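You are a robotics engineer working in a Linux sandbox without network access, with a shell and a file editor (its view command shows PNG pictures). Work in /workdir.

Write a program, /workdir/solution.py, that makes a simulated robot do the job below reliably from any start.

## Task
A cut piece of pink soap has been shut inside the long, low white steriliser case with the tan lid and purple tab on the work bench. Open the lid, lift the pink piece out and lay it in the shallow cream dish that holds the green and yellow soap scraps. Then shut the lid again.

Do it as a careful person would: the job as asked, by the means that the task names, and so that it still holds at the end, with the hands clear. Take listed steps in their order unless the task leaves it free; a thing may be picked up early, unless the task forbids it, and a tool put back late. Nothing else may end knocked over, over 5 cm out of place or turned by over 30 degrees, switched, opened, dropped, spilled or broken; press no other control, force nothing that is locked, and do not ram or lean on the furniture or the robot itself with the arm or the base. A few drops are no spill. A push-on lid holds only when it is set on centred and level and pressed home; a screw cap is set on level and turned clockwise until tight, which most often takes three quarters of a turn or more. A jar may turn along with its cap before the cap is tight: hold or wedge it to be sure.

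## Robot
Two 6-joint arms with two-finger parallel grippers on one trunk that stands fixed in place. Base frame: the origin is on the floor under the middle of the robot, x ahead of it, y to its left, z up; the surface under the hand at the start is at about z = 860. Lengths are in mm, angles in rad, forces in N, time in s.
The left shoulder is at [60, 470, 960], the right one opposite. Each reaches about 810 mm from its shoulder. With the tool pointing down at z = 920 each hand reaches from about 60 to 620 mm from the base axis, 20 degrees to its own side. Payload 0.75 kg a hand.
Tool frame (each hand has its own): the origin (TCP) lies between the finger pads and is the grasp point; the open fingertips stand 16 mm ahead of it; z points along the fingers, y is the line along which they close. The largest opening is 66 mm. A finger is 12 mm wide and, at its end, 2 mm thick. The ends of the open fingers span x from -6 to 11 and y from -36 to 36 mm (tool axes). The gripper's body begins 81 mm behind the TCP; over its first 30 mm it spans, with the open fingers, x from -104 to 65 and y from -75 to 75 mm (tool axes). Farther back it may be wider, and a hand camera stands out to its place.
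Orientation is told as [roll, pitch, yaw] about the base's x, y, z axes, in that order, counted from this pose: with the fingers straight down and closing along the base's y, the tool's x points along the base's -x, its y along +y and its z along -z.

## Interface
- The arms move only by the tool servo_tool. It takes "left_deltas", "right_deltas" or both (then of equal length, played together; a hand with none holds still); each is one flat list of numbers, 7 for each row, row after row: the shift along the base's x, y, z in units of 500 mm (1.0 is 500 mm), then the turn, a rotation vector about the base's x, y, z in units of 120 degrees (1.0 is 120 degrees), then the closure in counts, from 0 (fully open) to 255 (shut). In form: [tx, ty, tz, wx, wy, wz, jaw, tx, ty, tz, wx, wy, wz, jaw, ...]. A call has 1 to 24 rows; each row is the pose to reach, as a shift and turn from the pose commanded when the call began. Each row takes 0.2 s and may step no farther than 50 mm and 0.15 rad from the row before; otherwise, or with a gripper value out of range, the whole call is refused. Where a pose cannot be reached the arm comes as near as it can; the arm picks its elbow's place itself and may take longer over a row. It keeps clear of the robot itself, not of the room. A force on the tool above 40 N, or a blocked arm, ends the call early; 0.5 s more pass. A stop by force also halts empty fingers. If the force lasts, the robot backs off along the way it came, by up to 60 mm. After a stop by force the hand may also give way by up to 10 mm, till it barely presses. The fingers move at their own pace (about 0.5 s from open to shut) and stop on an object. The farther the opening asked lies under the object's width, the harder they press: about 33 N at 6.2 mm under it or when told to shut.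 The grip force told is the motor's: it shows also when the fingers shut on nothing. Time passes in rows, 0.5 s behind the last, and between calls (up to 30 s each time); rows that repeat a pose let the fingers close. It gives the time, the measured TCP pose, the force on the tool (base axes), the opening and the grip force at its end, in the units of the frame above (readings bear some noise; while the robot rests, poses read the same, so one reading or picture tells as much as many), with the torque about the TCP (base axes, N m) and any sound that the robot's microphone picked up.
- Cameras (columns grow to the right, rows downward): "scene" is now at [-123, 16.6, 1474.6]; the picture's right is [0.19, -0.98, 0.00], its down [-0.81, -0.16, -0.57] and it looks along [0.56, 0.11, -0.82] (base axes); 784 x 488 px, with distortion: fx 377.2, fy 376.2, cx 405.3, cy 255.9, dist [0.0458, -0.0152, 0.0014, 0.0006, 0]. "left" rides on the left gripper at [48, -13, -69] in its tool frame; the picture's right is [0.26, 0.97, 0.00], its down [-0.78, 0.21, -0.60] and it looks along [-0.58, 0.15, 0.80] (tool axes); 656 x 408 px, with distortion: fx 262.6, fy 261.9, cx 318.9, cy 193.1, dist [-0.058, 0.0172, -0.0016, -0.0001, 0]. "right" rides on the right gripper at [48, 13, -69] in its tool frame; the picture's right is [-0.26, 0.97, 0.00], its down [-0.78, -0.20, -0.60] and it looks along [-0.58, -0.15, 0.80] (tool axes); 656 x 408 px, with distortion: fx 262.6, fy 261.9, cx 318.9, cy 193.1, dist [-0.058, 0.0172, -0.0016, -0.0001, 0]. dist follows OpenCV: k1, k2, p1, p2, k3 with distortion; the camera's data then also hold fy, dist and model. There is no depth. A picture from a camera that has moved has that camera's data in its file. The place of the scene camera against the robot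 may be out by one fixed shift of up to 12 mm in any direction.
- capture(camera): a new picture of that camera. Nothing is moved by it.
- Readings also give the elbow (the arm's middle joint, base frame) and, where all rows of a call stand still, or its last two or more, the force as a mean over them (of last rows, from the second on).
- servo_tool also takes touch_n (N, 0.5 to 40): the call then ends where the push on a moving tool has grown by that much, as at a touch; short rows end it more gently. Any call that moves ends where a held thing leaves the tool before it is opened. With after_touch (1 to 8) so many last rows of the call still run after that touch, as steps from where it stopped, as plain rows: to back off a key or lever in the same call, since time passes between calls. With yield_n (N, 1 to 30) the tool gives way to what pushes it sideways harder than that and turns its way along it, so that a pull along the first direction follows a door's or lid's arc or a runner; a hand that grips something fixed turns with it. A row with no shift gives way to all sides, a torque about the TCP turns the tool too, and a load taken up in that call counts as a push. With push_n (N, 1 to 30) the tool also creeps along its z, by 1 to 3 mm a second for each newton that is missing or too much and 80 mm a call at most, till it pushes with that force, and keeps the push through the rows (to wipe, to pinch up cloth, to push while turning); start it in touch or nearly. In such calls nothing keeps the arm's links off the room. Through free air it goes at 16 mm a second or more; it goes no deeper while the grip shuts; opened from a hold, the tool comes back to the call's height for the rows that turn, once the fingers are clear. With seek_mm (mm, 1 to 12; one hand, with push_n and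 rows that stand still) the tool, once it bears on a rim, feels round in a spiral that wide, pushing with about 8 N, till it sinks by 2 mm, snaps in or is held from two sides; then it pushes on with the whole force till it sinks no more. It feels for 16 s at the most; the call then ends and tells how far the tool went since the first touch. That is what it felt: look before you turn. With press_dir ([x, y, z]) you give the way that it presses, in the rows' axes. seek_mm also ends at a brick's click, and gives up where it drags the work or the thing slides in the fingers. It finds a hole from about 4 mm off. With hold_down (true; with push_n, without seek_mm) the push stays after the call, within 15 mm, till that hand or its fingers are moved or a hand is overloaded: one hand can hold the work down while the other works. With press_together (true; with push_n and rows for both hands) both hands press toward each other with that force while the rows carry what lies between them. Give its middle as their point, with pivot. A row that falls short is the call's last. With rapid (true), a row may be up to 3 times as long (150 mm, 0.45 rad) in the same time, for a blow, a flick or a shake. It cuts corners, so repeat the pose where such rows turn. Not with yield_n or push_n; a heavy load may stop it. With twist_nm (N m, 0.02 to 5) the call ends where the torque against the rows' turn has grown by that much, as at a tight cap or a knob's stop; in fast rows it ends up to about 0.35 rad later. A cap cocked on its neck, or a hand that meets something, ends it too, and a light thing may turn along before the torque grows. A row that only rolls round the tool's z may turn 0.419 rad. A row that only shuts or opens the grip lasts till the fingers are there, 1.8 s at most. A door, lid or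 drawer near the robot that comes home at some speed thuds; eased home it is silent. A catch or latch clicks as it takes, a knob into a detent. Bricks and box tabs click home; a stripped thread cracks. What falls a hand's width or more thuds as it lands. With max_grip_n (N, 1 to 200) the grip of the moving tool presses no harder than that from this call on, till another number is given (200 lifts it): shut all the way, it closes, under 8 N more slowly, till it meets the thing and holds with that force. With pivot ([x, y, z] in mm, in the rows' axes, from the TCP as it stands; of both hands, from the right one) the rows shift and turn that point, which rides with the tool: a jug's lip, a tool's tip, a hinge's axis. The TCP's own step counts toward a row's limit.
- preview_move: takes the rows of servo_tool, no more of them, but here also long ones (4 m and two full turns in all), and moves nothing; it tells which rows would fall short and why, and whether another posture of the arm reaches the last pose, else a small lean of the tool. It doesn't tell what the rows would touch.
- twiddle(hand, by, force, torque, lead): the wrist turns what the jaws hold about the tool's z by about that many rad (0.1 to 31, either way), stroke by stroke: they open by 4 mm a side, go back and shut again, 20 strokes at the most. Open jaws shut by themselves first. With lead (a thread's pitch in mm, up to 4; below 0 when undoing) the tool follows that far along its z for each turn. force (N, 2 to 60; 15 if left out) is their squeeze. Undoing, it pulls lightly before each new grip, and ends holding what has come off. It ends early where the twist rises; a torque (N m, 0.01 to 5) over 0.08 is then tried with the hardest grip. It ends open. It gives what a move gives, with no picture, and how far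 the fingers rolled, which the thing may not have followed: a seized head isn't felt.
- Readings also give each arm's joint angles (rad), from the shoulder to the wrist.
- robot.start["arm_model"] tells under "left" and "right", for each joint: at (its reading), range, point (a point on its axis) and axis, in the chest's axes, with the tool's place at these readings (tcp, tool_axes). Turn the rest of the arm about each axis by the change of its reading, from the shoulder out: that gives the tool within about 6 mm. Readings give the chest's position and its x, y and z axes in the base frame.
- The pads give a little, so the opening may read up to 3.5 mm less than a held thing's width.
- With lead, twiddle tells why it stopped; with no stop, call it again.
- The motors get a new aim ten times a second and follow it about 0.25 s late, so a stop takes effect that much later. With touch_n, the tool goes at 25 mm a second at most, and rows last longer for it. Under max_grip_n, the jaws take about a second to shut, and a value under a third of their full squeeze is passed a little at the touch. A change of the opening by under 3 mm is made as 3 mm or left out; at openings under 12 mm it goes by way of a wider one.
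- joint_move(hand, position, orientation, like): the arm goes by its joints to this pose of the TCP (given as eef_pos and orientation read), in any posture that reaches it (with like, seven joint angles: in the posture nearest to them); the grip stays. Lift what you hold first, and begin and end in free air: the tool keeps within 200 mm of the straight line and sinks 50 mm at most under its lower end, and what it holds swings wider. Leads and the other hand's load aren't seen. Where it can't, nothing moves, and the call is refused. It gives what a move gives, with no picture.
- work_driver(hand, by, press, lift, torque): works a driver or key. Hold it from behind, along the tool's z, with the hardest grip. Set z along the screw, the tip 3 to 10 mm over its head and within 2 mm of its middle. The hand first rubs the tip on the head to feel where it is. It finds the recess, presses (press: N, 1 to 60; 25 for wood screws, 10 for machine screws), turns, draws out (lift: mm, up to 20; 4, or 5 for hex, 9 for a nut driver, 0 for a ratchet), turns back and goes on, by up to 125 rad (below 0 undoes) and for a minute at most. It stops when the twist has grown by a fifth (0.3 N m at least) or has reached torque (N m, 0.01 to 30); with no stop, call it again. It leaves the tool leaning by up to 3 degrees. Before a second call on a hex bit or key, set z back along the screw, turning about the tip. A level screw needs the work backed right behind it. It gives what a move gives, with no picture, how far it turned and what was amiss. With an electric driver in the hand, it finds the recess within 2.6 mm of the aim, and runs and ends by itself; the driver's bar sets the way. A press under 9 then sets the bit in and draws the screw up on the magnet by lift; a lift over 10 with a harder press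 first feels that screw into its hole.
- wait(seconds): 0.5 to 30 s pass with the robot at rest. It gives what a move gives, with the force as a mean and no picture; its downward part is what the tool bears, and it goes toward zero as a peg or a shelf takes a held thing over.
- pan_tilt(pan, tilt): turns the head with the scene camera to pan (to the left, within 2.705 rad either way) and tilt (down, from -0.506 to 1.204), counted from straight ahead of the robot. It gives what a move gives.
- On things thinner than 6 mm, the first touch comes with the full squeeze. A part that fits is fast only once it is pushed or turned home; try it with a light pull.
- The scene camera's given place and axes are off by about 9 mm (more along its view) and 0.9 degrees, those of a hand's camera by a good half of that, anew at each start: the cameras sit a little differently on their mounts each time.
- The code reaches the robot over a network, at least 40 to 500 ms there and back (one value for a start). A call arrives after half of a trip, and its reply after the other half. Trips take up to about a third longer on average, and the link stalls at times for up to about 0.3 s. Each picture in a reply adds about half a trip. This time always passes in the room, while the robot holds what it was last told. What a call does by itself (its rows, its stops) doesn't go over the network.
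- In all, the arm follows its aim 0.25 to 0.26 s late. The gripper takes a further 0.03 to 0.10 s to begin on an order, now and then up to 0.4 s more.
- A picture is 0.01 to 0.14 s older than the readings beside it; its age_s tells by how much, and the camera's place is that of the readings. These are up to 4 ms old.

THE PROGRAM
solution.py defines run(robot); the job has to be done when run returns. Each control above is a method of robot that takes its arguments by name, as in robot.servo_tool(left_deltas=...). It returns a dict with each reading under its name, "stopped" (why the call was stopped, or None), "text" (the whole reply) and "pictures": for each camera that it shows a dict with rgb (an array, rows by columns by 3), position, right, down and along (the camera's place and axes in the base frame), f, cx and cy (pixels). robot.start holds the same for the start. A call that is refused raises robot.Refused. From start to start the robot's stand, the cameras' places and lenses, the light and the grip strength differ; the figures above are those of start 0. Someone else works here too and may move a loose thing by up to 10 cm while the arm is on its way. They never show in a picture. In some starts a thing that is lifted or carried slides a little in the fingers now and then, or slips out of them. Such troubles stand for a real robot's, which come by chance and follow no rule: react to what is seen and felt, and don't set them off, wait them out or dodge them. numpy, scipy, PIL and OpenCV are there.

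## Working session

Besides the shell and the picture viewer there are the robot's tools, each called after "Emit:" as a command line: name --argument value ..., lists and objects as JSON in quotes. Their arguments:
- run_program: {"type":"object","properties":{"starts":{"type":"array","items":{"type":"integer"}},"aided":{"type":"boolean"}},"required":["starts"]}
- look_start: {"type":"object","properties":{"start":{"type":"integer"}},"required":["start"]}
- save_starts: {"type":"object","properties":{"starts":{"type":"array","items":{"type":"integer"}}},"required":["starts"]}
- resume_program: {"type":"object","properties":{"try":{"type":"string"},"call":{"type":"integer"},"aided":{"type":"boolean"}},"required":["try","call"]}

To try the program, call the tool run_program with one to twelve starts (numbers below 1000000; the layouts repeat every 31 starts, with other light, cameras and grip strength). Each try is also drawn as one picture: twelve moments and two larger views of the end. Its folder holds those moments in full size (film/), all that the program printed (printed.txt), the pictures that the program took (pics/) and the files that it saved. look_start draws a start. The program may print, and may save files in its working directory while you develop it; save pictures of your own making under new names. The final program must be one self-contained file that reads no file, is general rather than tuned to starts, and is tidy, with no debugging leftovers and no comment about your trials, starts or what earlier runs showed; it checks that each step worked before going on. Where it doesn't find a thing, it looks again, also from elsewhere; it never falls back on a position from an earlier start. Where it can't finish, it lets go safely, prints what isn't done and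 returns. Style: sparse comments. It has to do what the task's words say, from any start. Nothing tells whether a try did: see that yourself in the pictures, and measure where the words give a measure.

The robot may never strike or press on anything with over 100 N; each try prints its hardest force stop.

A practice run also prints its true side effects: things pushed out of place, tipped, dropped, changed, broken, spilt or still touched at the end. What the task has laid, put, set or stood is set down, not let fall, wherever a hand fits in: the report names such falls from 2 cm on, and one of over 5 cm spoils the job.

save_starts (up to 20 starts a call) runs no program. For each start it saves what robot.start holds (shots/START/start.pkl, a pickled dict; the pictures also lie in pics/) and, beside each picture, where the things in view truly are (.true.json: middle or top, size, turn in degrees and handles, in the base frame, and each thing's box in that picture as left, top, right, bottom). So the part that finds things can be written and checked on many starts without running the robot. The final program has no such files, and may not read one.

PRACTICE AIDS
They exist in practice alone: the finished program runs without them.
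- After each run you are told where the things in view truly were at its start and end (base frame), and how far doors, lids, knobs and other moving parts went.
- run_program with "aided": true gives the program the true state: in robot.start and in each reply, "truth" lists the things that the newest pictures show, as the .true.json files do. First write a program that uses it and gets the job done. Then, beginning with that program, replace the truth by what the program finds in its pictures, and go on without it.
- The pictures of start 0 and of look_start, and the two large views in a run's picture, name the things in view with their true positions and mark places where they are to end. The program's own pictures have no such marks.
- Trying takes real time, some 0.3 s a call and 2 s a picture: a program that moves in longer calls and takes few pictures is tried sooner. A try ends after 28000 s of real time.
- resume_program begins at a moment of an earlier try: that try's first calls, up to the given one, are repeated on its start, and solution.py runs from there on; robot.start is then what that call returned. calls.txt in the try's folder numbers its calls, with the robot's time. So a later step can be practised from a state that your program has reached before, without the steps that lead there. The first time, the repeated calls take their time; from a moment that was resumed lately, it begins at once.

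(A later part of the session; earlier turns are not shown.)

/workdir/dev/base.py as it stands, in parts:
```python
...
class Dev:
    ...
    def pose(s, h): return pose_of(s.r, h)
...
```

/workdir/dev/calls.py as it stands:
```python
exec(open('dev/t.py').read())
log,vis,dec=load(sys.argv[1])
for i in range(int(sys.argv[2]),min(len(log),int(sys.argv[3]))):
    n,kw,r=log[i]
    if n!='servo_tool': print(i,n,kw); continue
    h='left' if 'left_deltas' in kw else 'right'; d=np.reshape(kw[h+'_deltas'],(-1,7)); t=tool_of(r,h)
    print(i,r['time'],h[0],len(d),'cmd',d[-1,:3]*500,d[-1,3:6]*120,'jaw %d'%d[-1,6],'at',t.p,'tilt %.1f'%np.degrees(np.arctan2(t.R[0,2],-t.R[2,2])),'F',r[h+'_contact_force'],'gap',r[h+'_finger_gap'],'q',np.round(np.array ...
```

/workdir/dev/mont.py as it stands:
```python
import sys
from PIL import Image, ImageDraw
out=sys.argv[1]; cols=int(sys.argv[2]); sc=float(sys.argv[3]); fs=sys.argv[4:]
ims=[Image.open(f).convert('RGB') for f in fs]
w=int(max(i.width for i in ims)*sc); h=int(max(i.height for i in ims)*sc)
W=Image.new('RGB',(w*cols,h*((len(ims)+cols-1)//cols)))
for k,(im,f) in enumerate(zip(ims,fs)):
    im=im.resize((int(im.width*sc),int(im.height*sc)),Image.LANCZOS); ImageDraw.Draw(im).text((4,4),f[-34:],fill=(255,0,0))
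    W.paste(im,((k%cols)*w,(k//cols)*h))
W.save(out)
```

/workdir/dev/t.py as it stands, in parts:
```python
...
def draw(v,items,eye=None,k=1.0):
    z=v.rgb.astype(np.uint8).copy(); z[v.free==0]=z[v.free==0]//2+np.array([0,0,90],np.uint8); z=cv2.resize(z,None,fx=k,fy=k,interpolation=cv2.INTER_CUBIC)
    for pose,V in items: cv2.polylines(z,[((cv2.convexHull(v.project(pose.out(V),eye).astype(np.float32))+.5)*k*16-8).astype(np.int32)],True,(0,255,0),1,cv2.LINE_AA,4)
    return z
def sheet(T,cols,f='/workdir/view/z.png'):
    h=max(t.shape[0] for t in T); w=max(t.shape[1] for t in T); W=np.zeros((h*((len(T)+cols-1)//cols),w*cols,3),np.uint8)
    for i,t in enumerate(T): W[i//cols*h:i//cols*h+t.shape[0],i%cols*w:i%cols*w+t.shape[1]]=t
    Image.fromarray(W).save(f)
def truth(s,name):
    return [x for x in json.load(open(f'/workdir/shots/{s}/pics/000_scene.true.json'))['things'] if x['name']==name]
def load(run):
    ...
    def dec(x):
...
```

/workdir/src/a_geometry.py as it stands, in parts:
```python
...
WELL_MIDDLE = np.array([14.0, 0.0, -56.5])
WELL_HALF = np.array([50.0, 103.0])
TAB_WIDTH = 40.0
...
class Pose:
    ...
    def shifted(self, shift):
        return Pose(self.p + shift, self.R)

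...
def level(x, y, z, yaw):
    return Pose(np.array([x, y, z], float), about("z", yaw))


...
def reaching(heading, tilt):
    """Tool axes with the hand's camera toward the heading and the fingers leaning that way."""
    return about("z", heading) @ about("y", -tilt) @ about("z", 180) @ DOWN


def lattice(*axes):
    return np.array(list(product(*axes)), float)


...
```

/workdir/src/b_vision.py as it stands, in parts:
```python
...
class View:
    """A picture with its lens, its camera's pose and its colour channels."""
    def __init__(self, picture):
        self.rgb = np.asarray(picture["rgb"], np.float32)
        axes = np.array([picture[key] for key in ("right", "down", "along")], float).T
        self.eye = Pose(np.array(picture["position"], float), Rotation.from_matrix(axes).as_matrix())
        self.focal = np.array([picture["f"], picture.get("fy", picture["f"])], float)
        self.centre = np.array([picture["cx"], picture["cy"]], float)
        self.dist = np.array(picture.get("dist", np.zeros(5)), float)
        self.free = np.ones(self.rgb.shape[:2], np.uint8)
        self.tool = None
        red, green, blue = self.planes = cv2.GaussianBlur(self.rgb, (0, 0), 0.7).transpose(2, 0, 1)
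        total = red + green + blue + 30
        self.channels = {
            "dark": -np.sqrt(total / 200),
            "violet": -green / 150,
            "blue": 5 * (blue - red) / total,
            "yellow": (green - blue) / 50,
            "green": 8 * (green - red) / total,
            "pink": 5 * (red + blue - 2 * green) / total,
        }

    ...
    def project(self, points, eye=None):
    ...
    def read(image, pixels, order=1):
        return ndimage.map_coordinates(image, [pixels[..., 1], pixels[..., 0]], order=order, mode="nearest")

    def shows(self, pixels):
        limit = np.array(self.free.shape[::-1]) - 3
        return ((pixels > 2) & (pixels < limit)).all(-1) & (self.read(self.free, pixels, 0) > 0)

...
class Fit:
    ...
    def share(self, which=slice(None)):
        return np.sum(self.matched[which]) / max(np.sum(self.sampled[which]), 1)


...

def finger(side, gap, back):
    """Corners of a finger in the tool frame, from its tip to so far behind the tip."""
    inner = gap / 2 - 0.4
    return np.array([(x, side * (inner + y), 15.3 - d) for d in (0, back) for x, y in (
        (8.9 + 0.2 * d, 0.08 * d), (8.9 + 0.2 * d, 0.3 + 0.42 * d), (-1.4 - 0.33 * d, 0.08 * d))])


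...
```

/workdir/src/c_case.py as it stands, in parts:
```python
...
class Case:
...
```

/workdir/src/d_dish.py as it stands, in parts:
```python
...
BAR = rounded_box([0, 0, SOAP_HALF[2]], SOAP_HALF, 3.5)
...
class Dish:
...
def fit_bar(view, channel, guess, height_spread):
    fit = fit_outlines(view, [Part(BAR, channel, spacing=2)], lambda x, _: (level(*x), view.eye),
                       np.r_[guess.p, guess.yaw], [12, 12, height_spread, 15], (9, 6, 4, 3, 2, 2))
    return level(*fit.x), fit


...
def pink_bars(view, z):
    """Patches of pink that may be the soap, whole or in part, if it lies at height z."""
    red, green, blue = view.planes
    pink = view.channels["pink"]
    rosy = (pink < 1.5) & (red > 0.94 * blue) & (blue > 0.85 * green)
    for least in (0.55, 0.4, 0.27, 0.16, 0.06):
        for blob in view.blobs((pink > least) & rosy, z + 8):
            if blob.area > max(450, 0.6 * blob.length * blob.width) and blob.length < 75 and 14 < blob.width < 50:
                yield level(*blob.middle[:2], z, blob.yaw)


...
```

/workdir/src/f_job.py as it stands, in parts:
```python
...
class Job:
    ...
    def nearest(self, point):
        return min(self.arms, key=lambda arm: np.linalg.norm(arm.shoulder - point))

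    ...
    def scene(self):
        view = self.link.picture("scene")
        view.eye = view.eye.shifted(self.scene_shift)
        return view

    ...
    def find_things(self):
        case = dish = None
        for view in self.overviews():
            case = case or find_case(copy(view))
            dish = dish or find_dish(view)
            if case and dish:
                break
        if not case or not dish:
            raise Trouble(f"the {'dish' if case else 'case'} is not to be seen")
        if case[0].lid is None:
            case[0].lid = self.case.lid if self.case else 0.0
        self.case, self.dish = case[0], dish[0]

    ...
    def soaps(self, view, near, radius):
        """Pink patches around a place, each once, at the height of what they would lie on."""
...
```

```bash
cd /workdir; python3 dev/mont.py view/z.png 2 1 runs/009_start0/pics/043_scene.png runs/009_start1/pics/043_scene.png $(ls runs/009_start2/pics/*scene.png | sed -n 2,3p); ls runs/009_start2/pics/*scene.png
```

```text
runs/009_start2/pics/000_scene.png
runs/009_start2/pics/004_scene.png
runs/009_start2/pics/031_scene.png
runs/009_start2/pics/048_scene.png
runs/009_start2/pics/113_scene.png
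runs/009_start2/pics/132_scene.png
runs/009_start2/pics/141_scene.png
runs/009_start2/pics/157_scene.png
runs/009_start2/pics/188_scene.png
runs/009_start2/pics/196_scene.png
```

View /workdir/view/z.png

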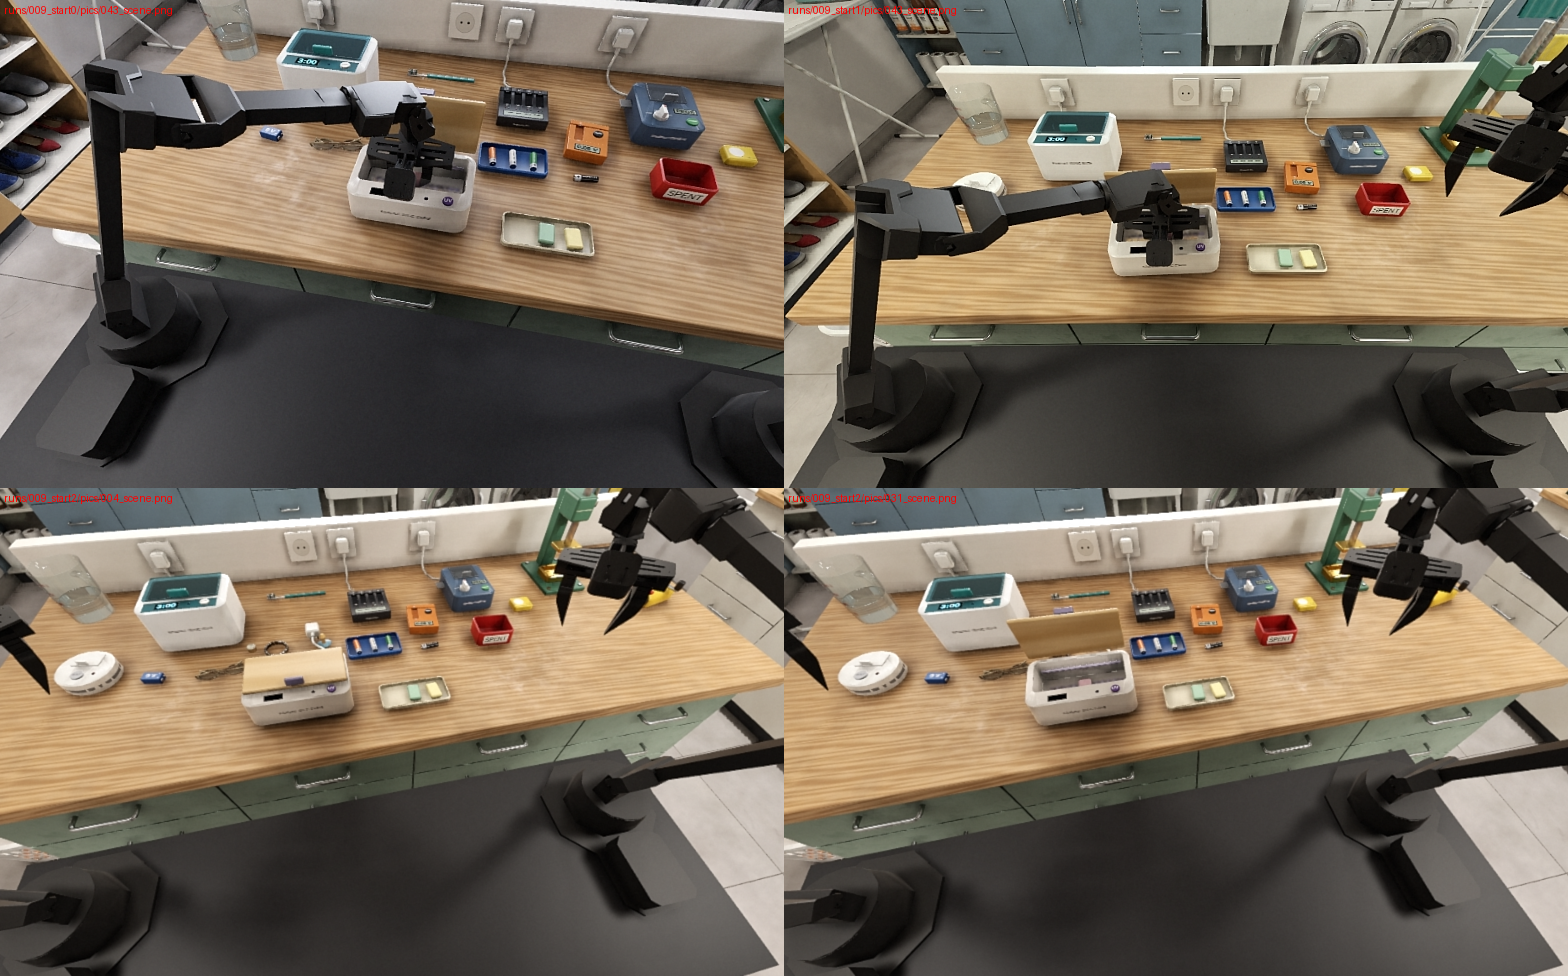

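```bash
cd /workdir; cat > dev/j.py <<'EOF'
exec(open('/workdir/dev/t.py').read())
exec(open('/workdir/src/f_job.py').read())
def unpack(d):
    d=dict(d); d['pictures']={c:{**p,'rgb':cv2.imdecode(p['rgb'],-1)} for c,p in d['pictures'].items()}; return d
class Fake:
    Refused=Exception
    def __init__(s,run):
        s.start,s.log,s.vis=pickle.load(open(f'/workdir/runs/{run}/log.pkl','rb')); s.i=0
    def capture(s,camera): return unpack(s.log[s.i][2])
def job_at(run,i):
    f=Fake(run); job=Job(f); f.i=i
    for k in range(i+1): job.link.state.update({a:b for a,b in f.log[k][2].items() if a!='pictures'})
    return job,f
EOF
cat > dev/t5.py <<'EOF'
exec(open('dev/j.py').read())
job,f=job_at('009_start1',33); log,vis,dec=load('009_start1')
job.case=Case(level(413.9,52.8,931.3,0),80); job.dish=[dec(v[2]) for v in vis if v[0]=='find_dish'][0][0]
job.scene_shift=np.array([-8,-1.8,-11.]); job.dish.pose=job.dish.pose.shifted(job.scene_shift)
arm=job.arms[0]; job.held=Pose(np.array([4.1,0,19.8]),reaching(0,18).T)
self=job
view, other = self.scene(), self.nearest(self.dish.pose.p)
xs, ys = np.arange(100, 620, 5.0), np.arange(-400, 400, 5.0)
points = lattice(xs, ys, [BENCH])
room = self.room(points)
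bare = room > 0
for depth in (0, 30):
    pixels = view.project(points - [0, 0, depth])
    colour = view.read(ndimage.uniform_filter(view.channels["green"], 3), pixels)
    bare &= view.shows(pixels) & (np.abs(colour - np.median(colour[(room > 15) & (room < 90)])) < 0.27)
free = 5 * ndimage.distance_transform_edt(np.pad(bare.reshape(len(xs), -1), 1))[1:-1, 1:-1].ravel()
rgb=np.stack([view.read(view.rgb[...,c],view.project(points)) for c in range(3)],-1).reshape(len(xs),-1,3)
T=[rgb, np.repeat(bare.reshape(len(xs),-1,1)*255,3,2), np.repeat(np.clip(free.reshape(len(xs),-1,1)*4,0,255),3,2), np.repeat(np.clip(200+100*colour.reshape(len(xs),-1,1),0,255),3,2)]
sheet([cv2.resize(t.astype(np.uint8)[::-1,::-1],None,fx=4,fy=4,interpolation=0) for t in T],2)
print(np.median(colour[(room > 15) & (room < 90)]))
EOF
python3 dev/t5.py
```

```text
-0.5218848
```

View /workdir/view/z.png

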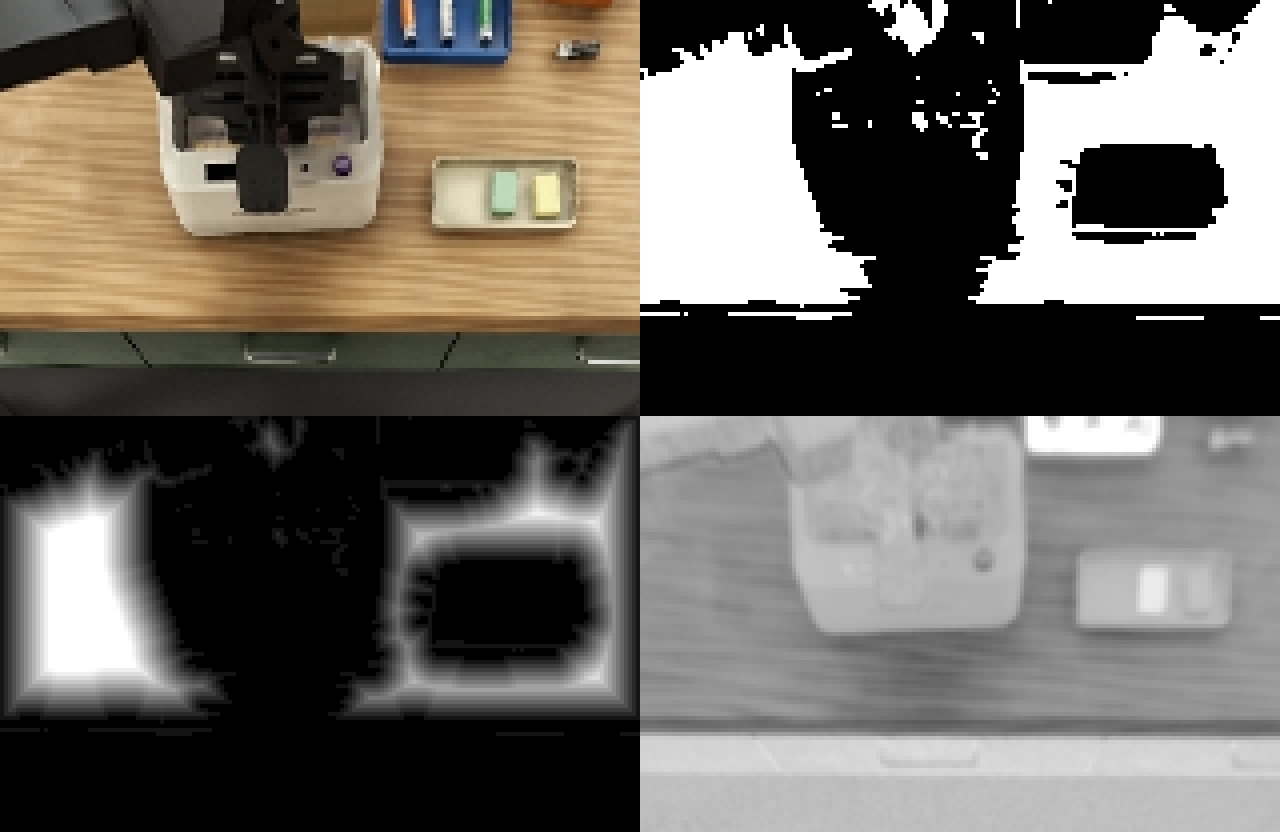

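```bash
cd /workdir; cat > dev/t6.py <<'EOF'
exec(open('dev/j.py').read())
def bare_map(view,case,dish):
    job=Job.__new__(Job); job.case=case; job.dish=dish
    xs, ys = np.arange(100, 620, 5.0), np.arange(-400, 400, 5.0)
    points = lattice(xs, ys, [BENCH]); room=job.room(points)
    colour=np.stack([view.read(ndimage.uniform_filter(plane,3),view.project(points)) for plane in view.planes],-1)
    tint=colour/(colour.mean(1,keepdims=True)+10); tint-=tint.mean(1,keepdims=True)
    usual=np.median(tint[(room>15)&(room<90)],0)
    along=tint@usual/(usual@usual); aside=np.linalg.norm(tint-along[:,None]*usual,axis=1)/np.linalg.norm(usual)
    bare=(room>0)&view.shows(view.project(points))&(along>0.6)&(along<1.9)&(aside<0.25*along)
    free = 5 * ndimage.distance_transform_edt(np.pad(bare.reshape(len(xs), -1), 1))[1:-1, 1:-1].ravel()
    z=colour.copy(); z[~bare]=z[~bare]*0.4+[0,0,120]; z[free>35]=z[free>35]*0.6+[0,100,0]
    return cv2.resize(z.reshape(len(xs),-1,3).astype(np.uint8)[::-1,::-1],None,fx=2,fy=2,interpolation=0)
T=[]
for run,i in (('009_start0',32),('009_start1',33),('009_start2',None)):
    log,vis,dec=load(run)
    case=[dec(v[2]) for v in vis if v[0]=='find_case'][0][0]; dish=[dec(v[2]) for v in vis if v[0]=='find_dish'][0][0]
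    idx=[k for k,l in enumerate(log) if l[0]=='capture' and l[1]['camera']=='scene'][:3]
    for k in idx: T.append(bare_map(View(unpack(log[k][2])['pictures']['scene']),Case(case.pose,80),dish))
for s in range(3,30):
    st=pickle.load(open(f'shots/{s}/start.pkl','rb')); v=View(st['pictures']['scene'])
    c=truth(s,'uv steriliser box'); d=truth(s,'soap scrap dish')
    if not c or not d: continue
    T.append(bare_map(v,Case(level(*c[0]['centre'][:2],934,0),0),Dish(level(*d[0]['centre'][:2],860,90),{})))
sheet(T[:25],5)
EOF
python3 dev/t6.py
```

```text
(no output)
```

View /workdir/view/z.png

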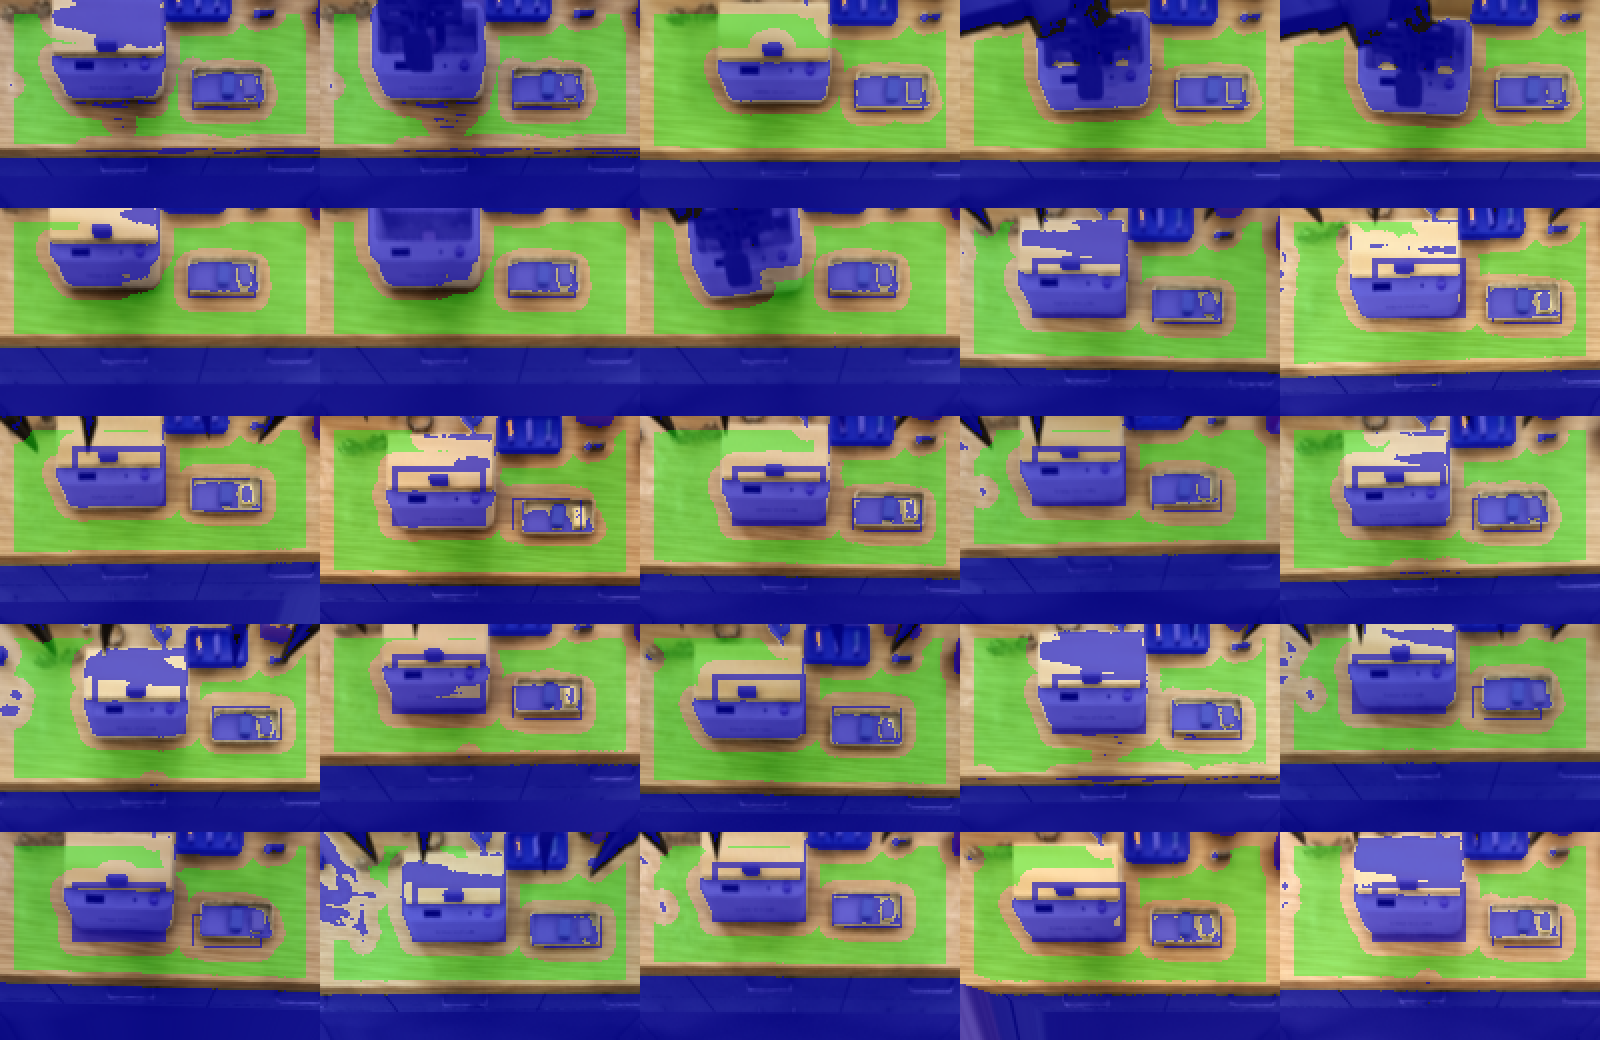

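```bash
cd /workdir; ls runs/009_start2/pics | grep png | head -30 | tr '\n' ' '; python3 dev/mont.py view/z.png 2 1 runs/009_start1/pics/026_left.png runs/009_start1/pics/034_left.png runs/009_start0/pics/029_left.png runs/009_start0/pics/035_left.png runs/009_start0/pics/046_left.png runs/009_start0/pics/075_right.png
```

```text
000_left.png 000_right.png 000_scene.png 004_scene.png 006_left.png 011_left.png 026_left.png 028_left.png 031_scene.png 033_left.png 039_left.png 048_scene.png 055_left.png 059_left.png 065_left.png 071_left.png 077_left.png 084_left.png 090_left.png 094_left.png 100_left.png 105_left.png 113_scene.png 119_left.png 124_left.png 132_scene.png 138_left.png 141_scene.png 143_left.png 145_left.png 
```

View /workdir/view/z.png

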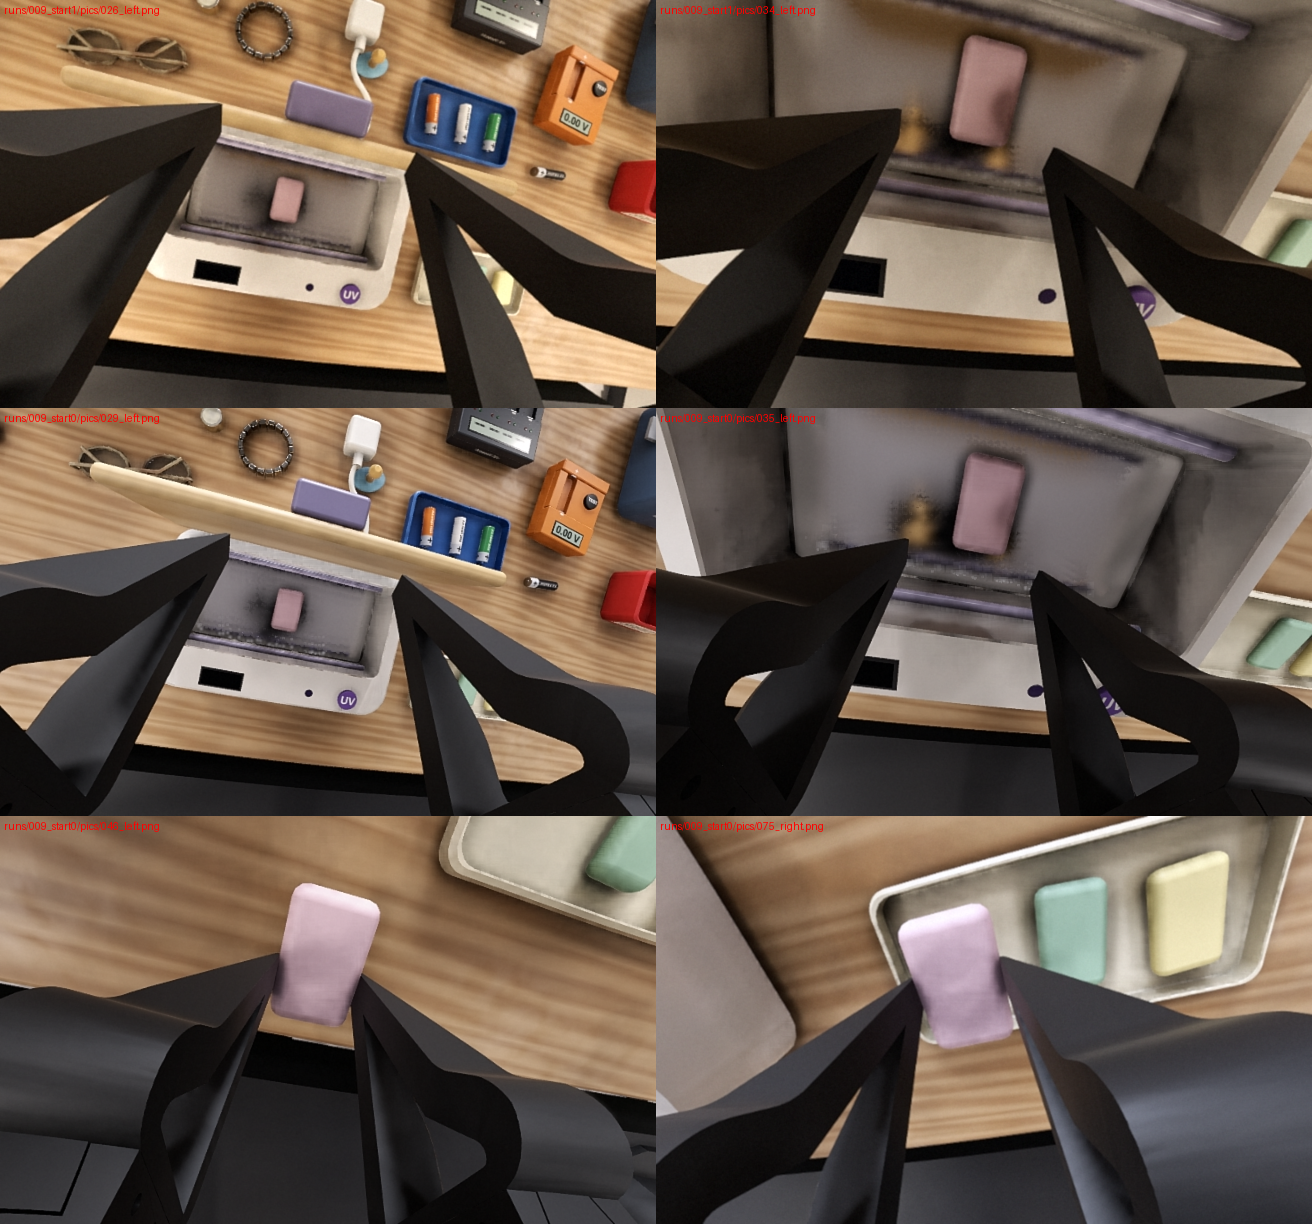

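```bash
cd /workdir; python3 dev/calls.py 009_start0 5 19;  python3 dev/calls.py 009_start0 69 83; python3 dev/calls.py 009_start1 5 18; grep -v fit_bar runs/009_start2/trace.txt | cut -c1-200 | head -50
```

```text
5 19.0 l 8 cmd [-103.3   -0.9 -104.1] [-2.7 -0.6  0.2] jaw 0 at [359.5 105.  986.7] tilt 34.6 F [7.2, -14.9, 0.3] gap 65.9 q [1098  216 1656 1051] 
6 20.3 l 2 cmd [-1.  -3.3  5.1] [-0.7  0.1  0.2] jaw 0 at [358.4 103.5 987.2] tilt 34.4 F [1.4, 1.3, -7.9] gap 65.9 q [1101  215 1655 1051] 
7 21.5 l 2 cmd [-0.7 -0.5  1.8] [-0.1  0.   0.1] jaw 0 at [357.8 102.4 989.9] tilt 34.4 F [0.6, 0.0, -8.1] gap 65.9 q [1103  215 1648 1058] 
8 capture {'camera': 'left'}
9 24.4 l 6 cmd [ 16.7   2.1 -47.5] [ 2.4  1.  -0.4] jaw 0 at [371.4 102.1 960.6] tilt 34.5 F [0.5, -2.6, 5.9] gap 65.9 q [1073  265 1677  974] 
10 25.6 l 2 cmd [ 2.1 -1.6  3.8] [-0.3  0.   0.2] jaw 0 at [373.7 101.7 960.4] tilt 34.2 F [-8.0, 12.6, -3.2] gap 65.9 q [1068  272 1665  983] 
11 26.9 l 2 cmd [-4.1  0.5 11.9] [-1.3 -0.7 -0.7] jaw 0 at [371.5 100.1 960.4] tilt 34.2 F [7.9, -12.8, -1.6] gap 65.9 q [1075  272 1665  983] 
12 28.2 l 2 cmd [2.1 1.9 2.5] [-0.5 -0.1  0.6] jaw 0 at [372.3 102.3 962.5] tilt 34.2 F [6.0, -13.6, -1.6] gap 65.9 q [1070  264 1670  979] 
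13 32.0 l 5 cmd [0 0 0] [0 0 0] jaw 255 at [372.  101.5 963.1] tilt 34.2 F [4.3, -11.2, 0.4] gap 40.0 q [1070  262 1672  976] 
14 38.0 l 24 cmd [105.2  -2.8  80.2] [ 1.3 10.3 -0.2] jaw 255 at [ 477.2  100.7 1054.3] tilt 24.8 F [-16.7, 17.2, -8.4] gap 39.8 q [ 833  508  920 1405] 
15 40.7 l 9 cmd [25.4  0.2 -1. ] [-0.   1.6 -0. ] jaw 255 at [ 503.5  100.6 1054.4] tilt 23.4 F [-21.4, 19.9, -9.6] gap 39.8 q [ 789  632  700 1506] 
16 42.6 l 2 cmd [0. 0. 0.] [0. 0. 0.] jaw 0 at [ 504.1  100.2 1051.3] tilt 23.4 F [14.5, -13.6, 8.2] gap 65.7 q [ 789  632  712 1496] 
17 44.5 l 5 cmd [-11.2  -2.5  28.8] [-0.   0.3 -0. ] jaw 0 at [ 494.2   98.2 1081.5] tilt 22.8 F [-17.7, 18.9, -11.6] gap 65.7 q [ 801  668  538 1637] 
18 46.4 l 5 cmd [-43.8   4.8  22. ] [ -0.5 -11.9   0.1] jaw 0 at [ 453.5  100.3 1088.6] tilt 33.4 F [15.1, -18.6, 8.4] gap 65.7 q [ 915  384 1056 1339] 
69 capture {'camera': 'left'}
70 145.6 l 5 cmd [39.7  5.4 -7.2] [-0.5  9.3  1.5] jaw 0 at [ 492.1  103.9 1080. ] tilt 24.0 F [-2.2, 1.3, 1.1] gap 65.9 q [ 803  599  674 1559] 
71 146.8 l 2 cmd [-2.9  3.4 15. ] [-1.2 -1.  -0.1] jaw 0 at [ 491.7  104.2 1082.9] tilt 23.9 F [12.0, -13.7, 7.9] gap 65.9 q [ 801  599  663 1567] 
72 capture {'camera': 'left'}
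73 149.6 l 6 cmd [  8.6  -4.4 -29.8] [-0.2  0.8 -1.4] jaw 0 at [ 500.3   99.7 1054.6] tilt 23.3 F [18.4, -19.9, 12.9] gap 65.9 q [ 789  607  745 1477] 
74 150.8 l 2 cmd [ 0.7  1.3 -1.3] [ 0.2 -0.1  0.3] jaw 0 at [ 501.2  102.3 1050.6] tilt 23.1 F [15.8, -17.2, 8.7] gap 65.9 q [ 784  599  771 1459] 
75 152.1 l 2 cmd [  0.7  -4.4 -14.3] [ 1.4  1.  -0.4] jaw 0 at [ 500.6  102.1 1048.7] tilt 23.2 F [-13.4, 14.1, -6.2] gap 65.9 q [ 787  599  780 1456] 
76 153.3 l 2 cmd [-0.7 -2.3  4.2] [-0.4  0.1 -0.1] jaw 0 at [ 500.5   98.3 1053.2] tilt 23.4 F [-18.0, 19.7, -11.4] gap 65.9 q [ 791  613  738 1478] 
77 157.0 l 5 cmd [0 0 0] [0 0 0] jaw 255 at [ 501.4   98.8 1052.8] tilt 23.1 F [-8.1, 9.2, 0.7] gap 39.6 q [ 789  620  728 1487] 
78 162.8 l 24 cmd [-123.2    6.3  -57.6] [ -1.4 -10.4   0.2] jaw 255 at [378.8 103.9 984.7] tilt 33.0 F [12.4, -17.8, 0.6] gap 39.8 q [1044  241 1618 1018] 
79 165.5 l 9 cmd [ -7.4   0.  -41.5] [ 1.7 -0.6  0. ] jaw 255 at [372.4 105.6 964.6] tilt 35.2 F [3.7, -5.2, 11.0] gap 39.6 q [1068  244 1700  955] 
80 167.9 l 2 cmd [0. 0. 0.] [0. 0. 0.] jaw 0 at [372.3 105.8 964.8] tilt 35.2 F [-2.8, 6.8, -3.0] gap 65.7 q [1068  244 1698  956] 
81 169.5 l 4 cmd [-13.9  -4.1  44.3] [-2.8 -0.5  0.1] jaw 0 at [354.  101.1 985.5] tilt 34.2 F [0.6, -0.4, -8.2] gap 65.7 q [1105  206 1674 1025] 
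82 171.6 l 6 cmd [97.6 -0.6 91.7] [ 2.   1.  -0.2] jaw 0 at [ 450.4   99.4 1089.4] tilt 33.8 F [-11.7, 14.8, -9.8] gap 65.7 q [ 915  353 1105 1290] 
5 19.2 l 10 cmd [-104.6    2.   -98.1] [-3.  -0.9 -1.3] jaw 0 at [355.6  52.7 984.5] tilt 34.9 F [8.6, -20.4, 1.3] gap 65.9 q [1157  354 1459 1117] 
6 20.3 l 2 cmd [ 2.8 -2.4  7.2] [-1.2 -0.1  0. ] jaw 0 at [356.7  51.2 987.5] tilt 35.0 F [0.2, -1.8, -8.1] gap 65.9 q [1155  353 1456 1110] 
7 capture {'camera': 'left'}
8 22.7 l 5 cmd [ 10.2   0.8 -48.2] [2.3 1.1 0.6] jaw 0 at [367.1  49.8 964.5] tilt 34.7 F [-0.1, -3.8, 7.1] gap 65.9 q [1134  389 1473 1051] 
9 24.0 l 2 cmd [-0.3 -5.4  2.6] [-0.5 -0.4 -0.3] jaw 0 at [367.8  47.6 962.2] tilt 35.1 F [-3.4, 8.0, 0.9] gap 65.9 q [1134  396 1473 1040] 
10 25.1 l 2 cmd [1.8 3.1 0.2] [0.4 0.3 0.5] jaw 0 at [367.6  48.3 961.5] tilt 35.0 F [-4.4, 7.4, 1.0] gap 65.9 q [1134  398 1473 1045] 
11 26.3 l 2 cmd [-0.3  0.9 18.6] [-1.7 -0.6  0.1] jaw 0 at [367.6  50.7 961.7] tilt 34.7 F [-1.4, 1.9, -8.4] gap 65.9 q [1134  398 1470 1059] 
12 29.9 l 5 cmd [0 0 0] [0 0 0] jaw 255 at [366.7  49.5 963.1] tilt 34.5 F [5.7, -15.8, 0.4] gap 40.0 q [1134  396 1466 1058] 
13 35.7 l 24 cmd [99.3 -0.2 73.6] [ 1.8  4.6 -0.3] jaw 255 at [ 467.4   48.2 1056.3] tilt 31.2 F [-16.3, 22.7, -9.2] gap 40.0 q [ 941  613  771 1408] 
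14 38.0 l 7 cmd [15.2  0.2  0.5] [-0.   0.4 -0. ] jaw 255 at [ 483.2   47.9 1057.1] tilt 30.9 F [-18.2, 23.0, -8.7] gap 40.0 q [ 915  679  648 1454] 
15 39.8 l 2 cmd [0. 0. 0.] [0. 0. 0.] jaw 0 at [ 482.4   48.2 1059.2] tilt 30.7 F [-15.8, 19.6, -11.1] gap 65.9 q [ 915  679  639 1463] 
16 41.3 l 4 cmd [-15.9   0.9  36.9] [-1.  -0.9 -0.3] jaw 0 at [ 471.7   48.3 1076. ] tilt 30.2 F [-2.0, 4.2, -6.4] gap 65.9 q [ 930  677  581 1529] 
17 42.7 l 3 cmd [-25.4   1.2  16.4] [-0.2 -4.3  0.2] jaw 0 at [ 447.3   46.1 1085.2] tilt 34.0 F [18.2, -27.4, 10.5] gap 65.9 q [ 990  559  784 1440] 
[3 ]    TRUE uv steriliser lid [480.0, 100.0, 939.0] None None
[3 ]    TRUE soap scrap dish [420.0, -170.0, 867.0] 90.0 0
[3 ]    TRUE uv steriliser box [466.0, 100.0, 897.0] -90.0 0
[3 ]   find_case Case([479.2 115.3 939.6] y1.3 t0.0 lid 0.7) [-0.3  0.2  0. ]
[3 ]   find_dish Dish([ 434.5 -158.   863.8] y89.8 t0.0) [0.1 0.2 0. ]
[5 ]   find_case Case([462.7 102.2 930.1] y3.4 t0.0 lid -2.7) [ 3.9 -1.3  0. ]
[5 ]   find_case Case([464.9 106.3 928.1] y1.9 t0.0 lid -2.0) [ 0.7 -1.   0. ]
[9 ]   track_tab Case([465.7 113.6 928.8] y3.5 t0.0 lid 0.0)
[14 29.2] take_tab [-0.1  0.1  0.2] 40.0 lean [ 3.9 -1.3 -1.9]
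[18 40.2] swing_lid Case([465.7 113.6 928.8] y3.5 t0.0 lid 83.0)
[20 ]    TRUE uv steriliser lid [532.0, 101.0, 998.0] None None
[20 ]    TRUE soap scrap [481.0, 101.0, 883.0] 90.0 0
[20 ]    TRUE uv steriliser box [467.0, 101.0, 897.0] -90.0 0
[20 ]   find_case Case([465.7 107.1 927. ] y2.2 t0.0 lid 80.5) [ 0.8 -1.3  0. ]
[20 ]   find_case Case([465.8 106.5 922.8] y2.1 t0.0 lid 81.7) [ 0.2 -0.4  0. ]
[22 ]   find_case Case([465.1 106.5 922.3] y2.1 t0.0 lid 82.0) [ 0.3 -0.6  0. ]
[22 ]   find_case Case([465.2 106.6 921.7] y2.1 t0.0 lid 82.6) [ 0.1 -0.1  0. ]
[22 ] see_soap False [479.7 107.  866.3] y2.1 t0.0
[26 ]   find_case Case([465.8 106.3 921.7] y2.3 t0.0 lid 82.0) [ 0.  -0.3  0. ]
[26 ]   find_case Case([465.7 106.3 920.2] y2.4 t0.0 lid 82.5) [ 0.1 -0.1  0. ]
[26 ] see_soap True [481.5 111.1 865.7] y-0.4 t0.0
[26 ] soap_grasp [467.2 111.2 882.2] y-0.4 t18.0 30.0 room 20.9 3.1
[31 ] see_soap True [480.3 110.2 877.3] y3.7 t0.0
[31 ] soap_grasp [470.5 109.6 893.4] y3.7 t25.0 30.0 room 23.0 9.3
[37 74.9] take_soap [-8.   0.  20.7] y-0.1 t25.8 29.2
[38 ]    TRUE uv steriliser lid [511.0, 106.0, 998.0] None None
[38 ]    TRUE soap scrap [458.0, 107.0, 884.0] 94.0 0
[38 ]    TRUE uv steriliser box [450.0, 100.0, 897.0] -84.0 0
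[44 ]    TRUE uv steriliser lid [512.0, 103.0, 998.0] None None
[44 ]    TRUE soap scrap [447.0, 103.0, 883.0] 92.0 0
[44 ]    TRUE uv steriliser box [438.0, 97.0, 897.0] -86.0 0
[44 ]   find_case Case([439.4 102.7 929. ] y6.0 t0.0 lid 88.0) [-0.1  0.3  0. ]
[44 ]   find_case Case([438.8 104.8 928.4] y7.0 t0.0 lid 88.2) [-0.   0.1  0. ]
[44 ] see_soap True [448.1 111.7 874.4] y178.5 t0.0
[44 ] soap_grasp [439.9 111.9 890.9] y-1.5 t18.0 30.0 room 19.4 3.6
[47 ] see_soap False [448.1 111.7 874.4] y178.5 t0.0
[52 ]   find_case Case([438.1 104.4 926.8] y5.9 t0.0 lid 89.0) [0.1 0.2 0. ]
[52 ]   find_case Case([437.8 106.5 926.6] y6.9 t0.0 lid 89.0) [0. 0. 0.]
[52 ] see_soap True [447.  113.4 872.7] y3.6 t0.0
[52 ] soap_grasp [434.2 112.6 889.5] y3.6 t12.0 30.0 room 21.6 7.7
[57 ] see_soap False [447.  113.4 872.7] y3.6 t0.0
[62 ]   find_case Case([438.5 104.2 927. ] y5.8 t0.0 lid 88.9) [-0.  -0.1  0. ]
[62 ]   find_case Case([440.1 107.5 925.9] y6.9 t0.0 lid 88.4) [ 0.3 -0.6  0. ]
[62 ] see_soap True [449.7 114.7 871.2] y3.3 t0.0
[62 ] soap_grasp [437. 114. 888.] y3.3 t12.0 30.0 room 20.1 6.9
[68 ] see_soap False [449.7 114.7 871.2] y3.3 t0.0
[73 ]   find_case Case([438.6 104.1 926.5] y6.0 t0.0 lid 88.9) [-0. -0.  0.]
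[73 ]   find_case Case([438.8 104.1 926.5] y6.0 t0.0 lid 88.9) [-0. -0.  0.]
[73 ] see_soap True [448.1 112.5 872.3] y-178.7 t0.0
[73 ] soap_grasp [435.3 112.2 889.1] y1.3 t12.0 30.0 room 19.4 7.4
```

```bash
cd /workdir; cp -r src /tmp/src_v1; python3 - <<'EOF'
import re
def sub(f,a,b):
    s=open(f).read(); assert s.count(a)==1,(f,a,s.count(a)); open(f,'w').write(s.replace(a,b))
sub('src/a_geometry.py','WELL_HALF = np.array([50.0, 103.0])','WELL_HALF = np.array([47.5, 102.0])')
sub('src/b_vision.py','''            "pink": 5 * (red + blue - 2 * green) / total,''','''            "pink": (red + blue - 2 * green) / 60,''')
sub('src/b_vision.py','''def finger(side, gap, back):''','''def finger(side, gap, back, taper=0.33):''')
sub('src/b_vision.py','''(-1.4 - 0.33 * d, 0.08 * d))])''','''(-1.4 - taper * d, 0.08 * d))])''')
sub('src/d_dish.py','''    pink = view.channels["pink"]
''','''    pink = 5 * (red + blue - 2 * green) / (red + green + blue + 30)
''')
EOF
cat > dev/t7.py <<'EOF'
exec(open('dev/j.py').read())
T=[]
for run in ('009_start0','009_start1','009_start2'):
    log,vis,dec=load(run)
    n=0
    for name,a,_ in vis:
        if name!='see_soap': continue
        view,near,case,dish=dec(a)
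        job=Job.__new__(Job); job.case=case; job.dish=dish; job.soap=near
        c=job.soaps(view,near,160)
        fits=[fit_bar(view,'pink',b,8.0) for b in c]
        e=fit_bar(view,'pink',near,8.0)
        print(run,view.index,'cam z %.0f'%view.eye.p[2],'case z %.1f'%case.pose.p[2],len(c),[(str(b.p),round(b.yaw),round(f.share(),2)) for b,f in fits][:2],'| seeded',e[0].p,round(e[1].share(),2))
        if not c: T.append(draw(view,[(e[0],BAR)]))
        n+=1
        if n>11: break
if T: sheet(T[:6],2)
EOF
python3 dev/t7.py
```

```text
009_start0 21 cam z 1184 case z 932.6 2 [('[432.9 104.8 871.3]', 180, np.float64(1.0)), ('[345.2  11.7 855.5]', 14, np.float64(0.28))] | seeded [433.  104.8 871.2] 1.0
009_start0 26 cam z 1026 case z 932.6 1 [('[429.6 101.9 874.3]', -1, np.float64(1.0))] | seeded [429.6 101.9 874.3] 1.0
009_start0 46 cam z 1056 case z 932.6 1 [('[287.9 -46.  859.2]', 180, np.float64(1.0))] | seeded [287.9 -46.  859.3] 1.0
009_start0 49 cam z 1000 case z 932.6 1 [('[285.9 -46.  859.3]', 180, np.float64(1.0))] | seeded [285.9 -46.  859.4] 1.0
009_start0 66 cam z 1072 case z 932.6 1 [('[ 376.7 -119.7  860.4]', 1, np.float64(1.0))] | seeded [ 376.7 -119.8  860.6] 1.0
009_start1 20 cam z 1172 case z 931.3 2 [('[428.9  52.9 873.6]', 179, np.float64(1.0)), ('[340.4 -43.3 855. ]', 13, np.float64(0.25))] | seeded [428.9  52.9 873.6] 1.0
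009_start1 26 cam z 1017 case z 931.3 1 [('[426.8  48.7 875.7]', 180, np.float64(1.0))] | seeded [426.8  48.7 875.7] 1.0
009_start1 39 cam z 1188 case z 927.4 2 [('[406.9  49.6 872. ]', -3, np.float64(1.0)), ('[311.5 -37.3 855.9]', 48, np.float64(0.3))] | seeded [407.3  49.7 875.2] 1.0
009_start1 45 cam z 1007 case z 927.4 1 [('[405.6  45.2 875.5]', 178, np.float64(1.0))] | seeded [405.6  45.2 875.5] 1.0
009_start1 58 cam z 1171 case z 930.1 2 [('[392.   46.7 873. ]', 176, np.float64(1.0)), ('[284.  -29.7 859.7]', 100, np.float64(0.38))] | seeded [392.3  46.7 876.4] 1.0
009_start1 63 cam z 1014 case z 930.1 1 [('[390.2  41.4 874.9]', 176, np.float64(1.0))] | seeded [390.2  41.4 875. ] 1.0
009_start1 76 cam z 1175 case z 930.0 2 [('[378.6  46.9 870.9]', 177, np.float64(1.0)), ('[273.5 -29.3 863.5]', 95, np.float64(0.56))] | seeded [378.9  46.9 875.3] 1.0
009_start1 81 cam z 1012 case z 930.0 1 [('[376.3  41.7 874.3]', 177, np.float64(1.0))] | seeded [376.4  41.7 874. ] 0.99
009_start1 94 cam z 1173 case z 929.6 2 [('[373.  47. 872.]', 178, np.float64(1.0)), ('[287.  -30.3 856.7]', 51, np.float64(0.3))] | seeded [373.3  47.  875.8] 1.0
009_start1 100 cam z 1017 case z 929.6 1 [('[370.7  42.  874. ]', 179, np.float64(0.98))] | seeded [370.7  42.  874. ] 0.97
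009_start1 113 cam z 1171 case z 927.0 2 [('[352.8  47.2 870.4]', 180, np.float64(1.0)), ('[275.7 -49.9 854.6]', 9, np.float64(0.26))] | seeded [353.4  47.2 874. ] 1.0
009_start1 117 cam z 1157 case z 931.1 2 [('[354.   48.4 871.5]', 179, np.float64(1.0)), ('[281.2 -47.9 854.9]', 15, np.float64(0.29))] | seeded [381.2  39.7 871. ] 0.1
009_start2 21 cam z 1183 case z 921.7 2 [('[481.2 109.8 865.7]', 3, np.float64(1.0)), ('[393.5  22.3 858.3]', 57, np.float64(0.41))] | seeded [481.2 109.8 866.1] 1.0
009_start2 25 cam z 1169 case z 920.2 2 [('[482.7 109.5 866.1]', 2, np.float64(1.0)), ('[387.4   9.4 858. ]', 24, np.float64(0.33))] | seeded [519.5 110.  865.3] 0.41
009_start2 30 cam z 1016 case z 920.2 1 [('[480.5 109.7 873.1]', 4, np.float64(1.0))] | seeded [480.5 109.7 873.1] 1.0
009_start2 43 cam z 1172 case z 928.4 2 [('[446.5 110.9 867.7]', -176, np.float64(1.0)), ('[369.8   2.7 855. ]', 16, np.float64(0.31))] | seeded [446.9 110.9 869.8] 1.0
009_start2 46 cam z 1024 case z 928.4 0 [] | seeded [446.6 112.  872.3] 1.0
009_start2 51 cam z 1184 case z 926.6 2 [('[447.  112.9 868.5]', 3, np.float64(1.0)), ('[377.8   8.2 855.8]', 45, np.float64(0.41))] | seeded [447.1 112.9 869.7] 1.0
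009_start2 56 cam z 1021 case z 926.6 0 [] | seeded [445.4 111.  873.5] 1.0
009_start2 61 cam z 1190 case z 925.9 2 [('[449.5 113.8 865.9]', 3, np.float64(1.0)), ('[381.2  10.6 857. ]', 19, np.float64(0.39))] | seeded [449.6 113.8 867. ] 1.0
009_start2 67 cam z 1021 case z 925.9 0 [] | seeded [445.9 111.  873.2] 1.0
009_start2 72 cam z 1184 case z 926.5 2 [('[447.7 112.6 867.2]', -177, np.float64(1.0)), ('[370.3  -2.3 857.6]', 25, np.float64(0.38))] | seeded [447.7 112.6 867.5] 1.0
009_start2 75 cam z 1023 case z 926.5 1 [('[445.7 116.3 873.8]', 5, np.float64(0.4))] | seeded [446.1 111.1 873.5] 1.0
009_start2 80 cam z 1184 case z 926.9 2 [('[447.5 113.1 867.4]', 3, np.float64(1.0)), ('[370.9  -2.7 859.5]', 64, np.float64(0.48))] | seeded [447.5 113.1 867.9] 1.0
```

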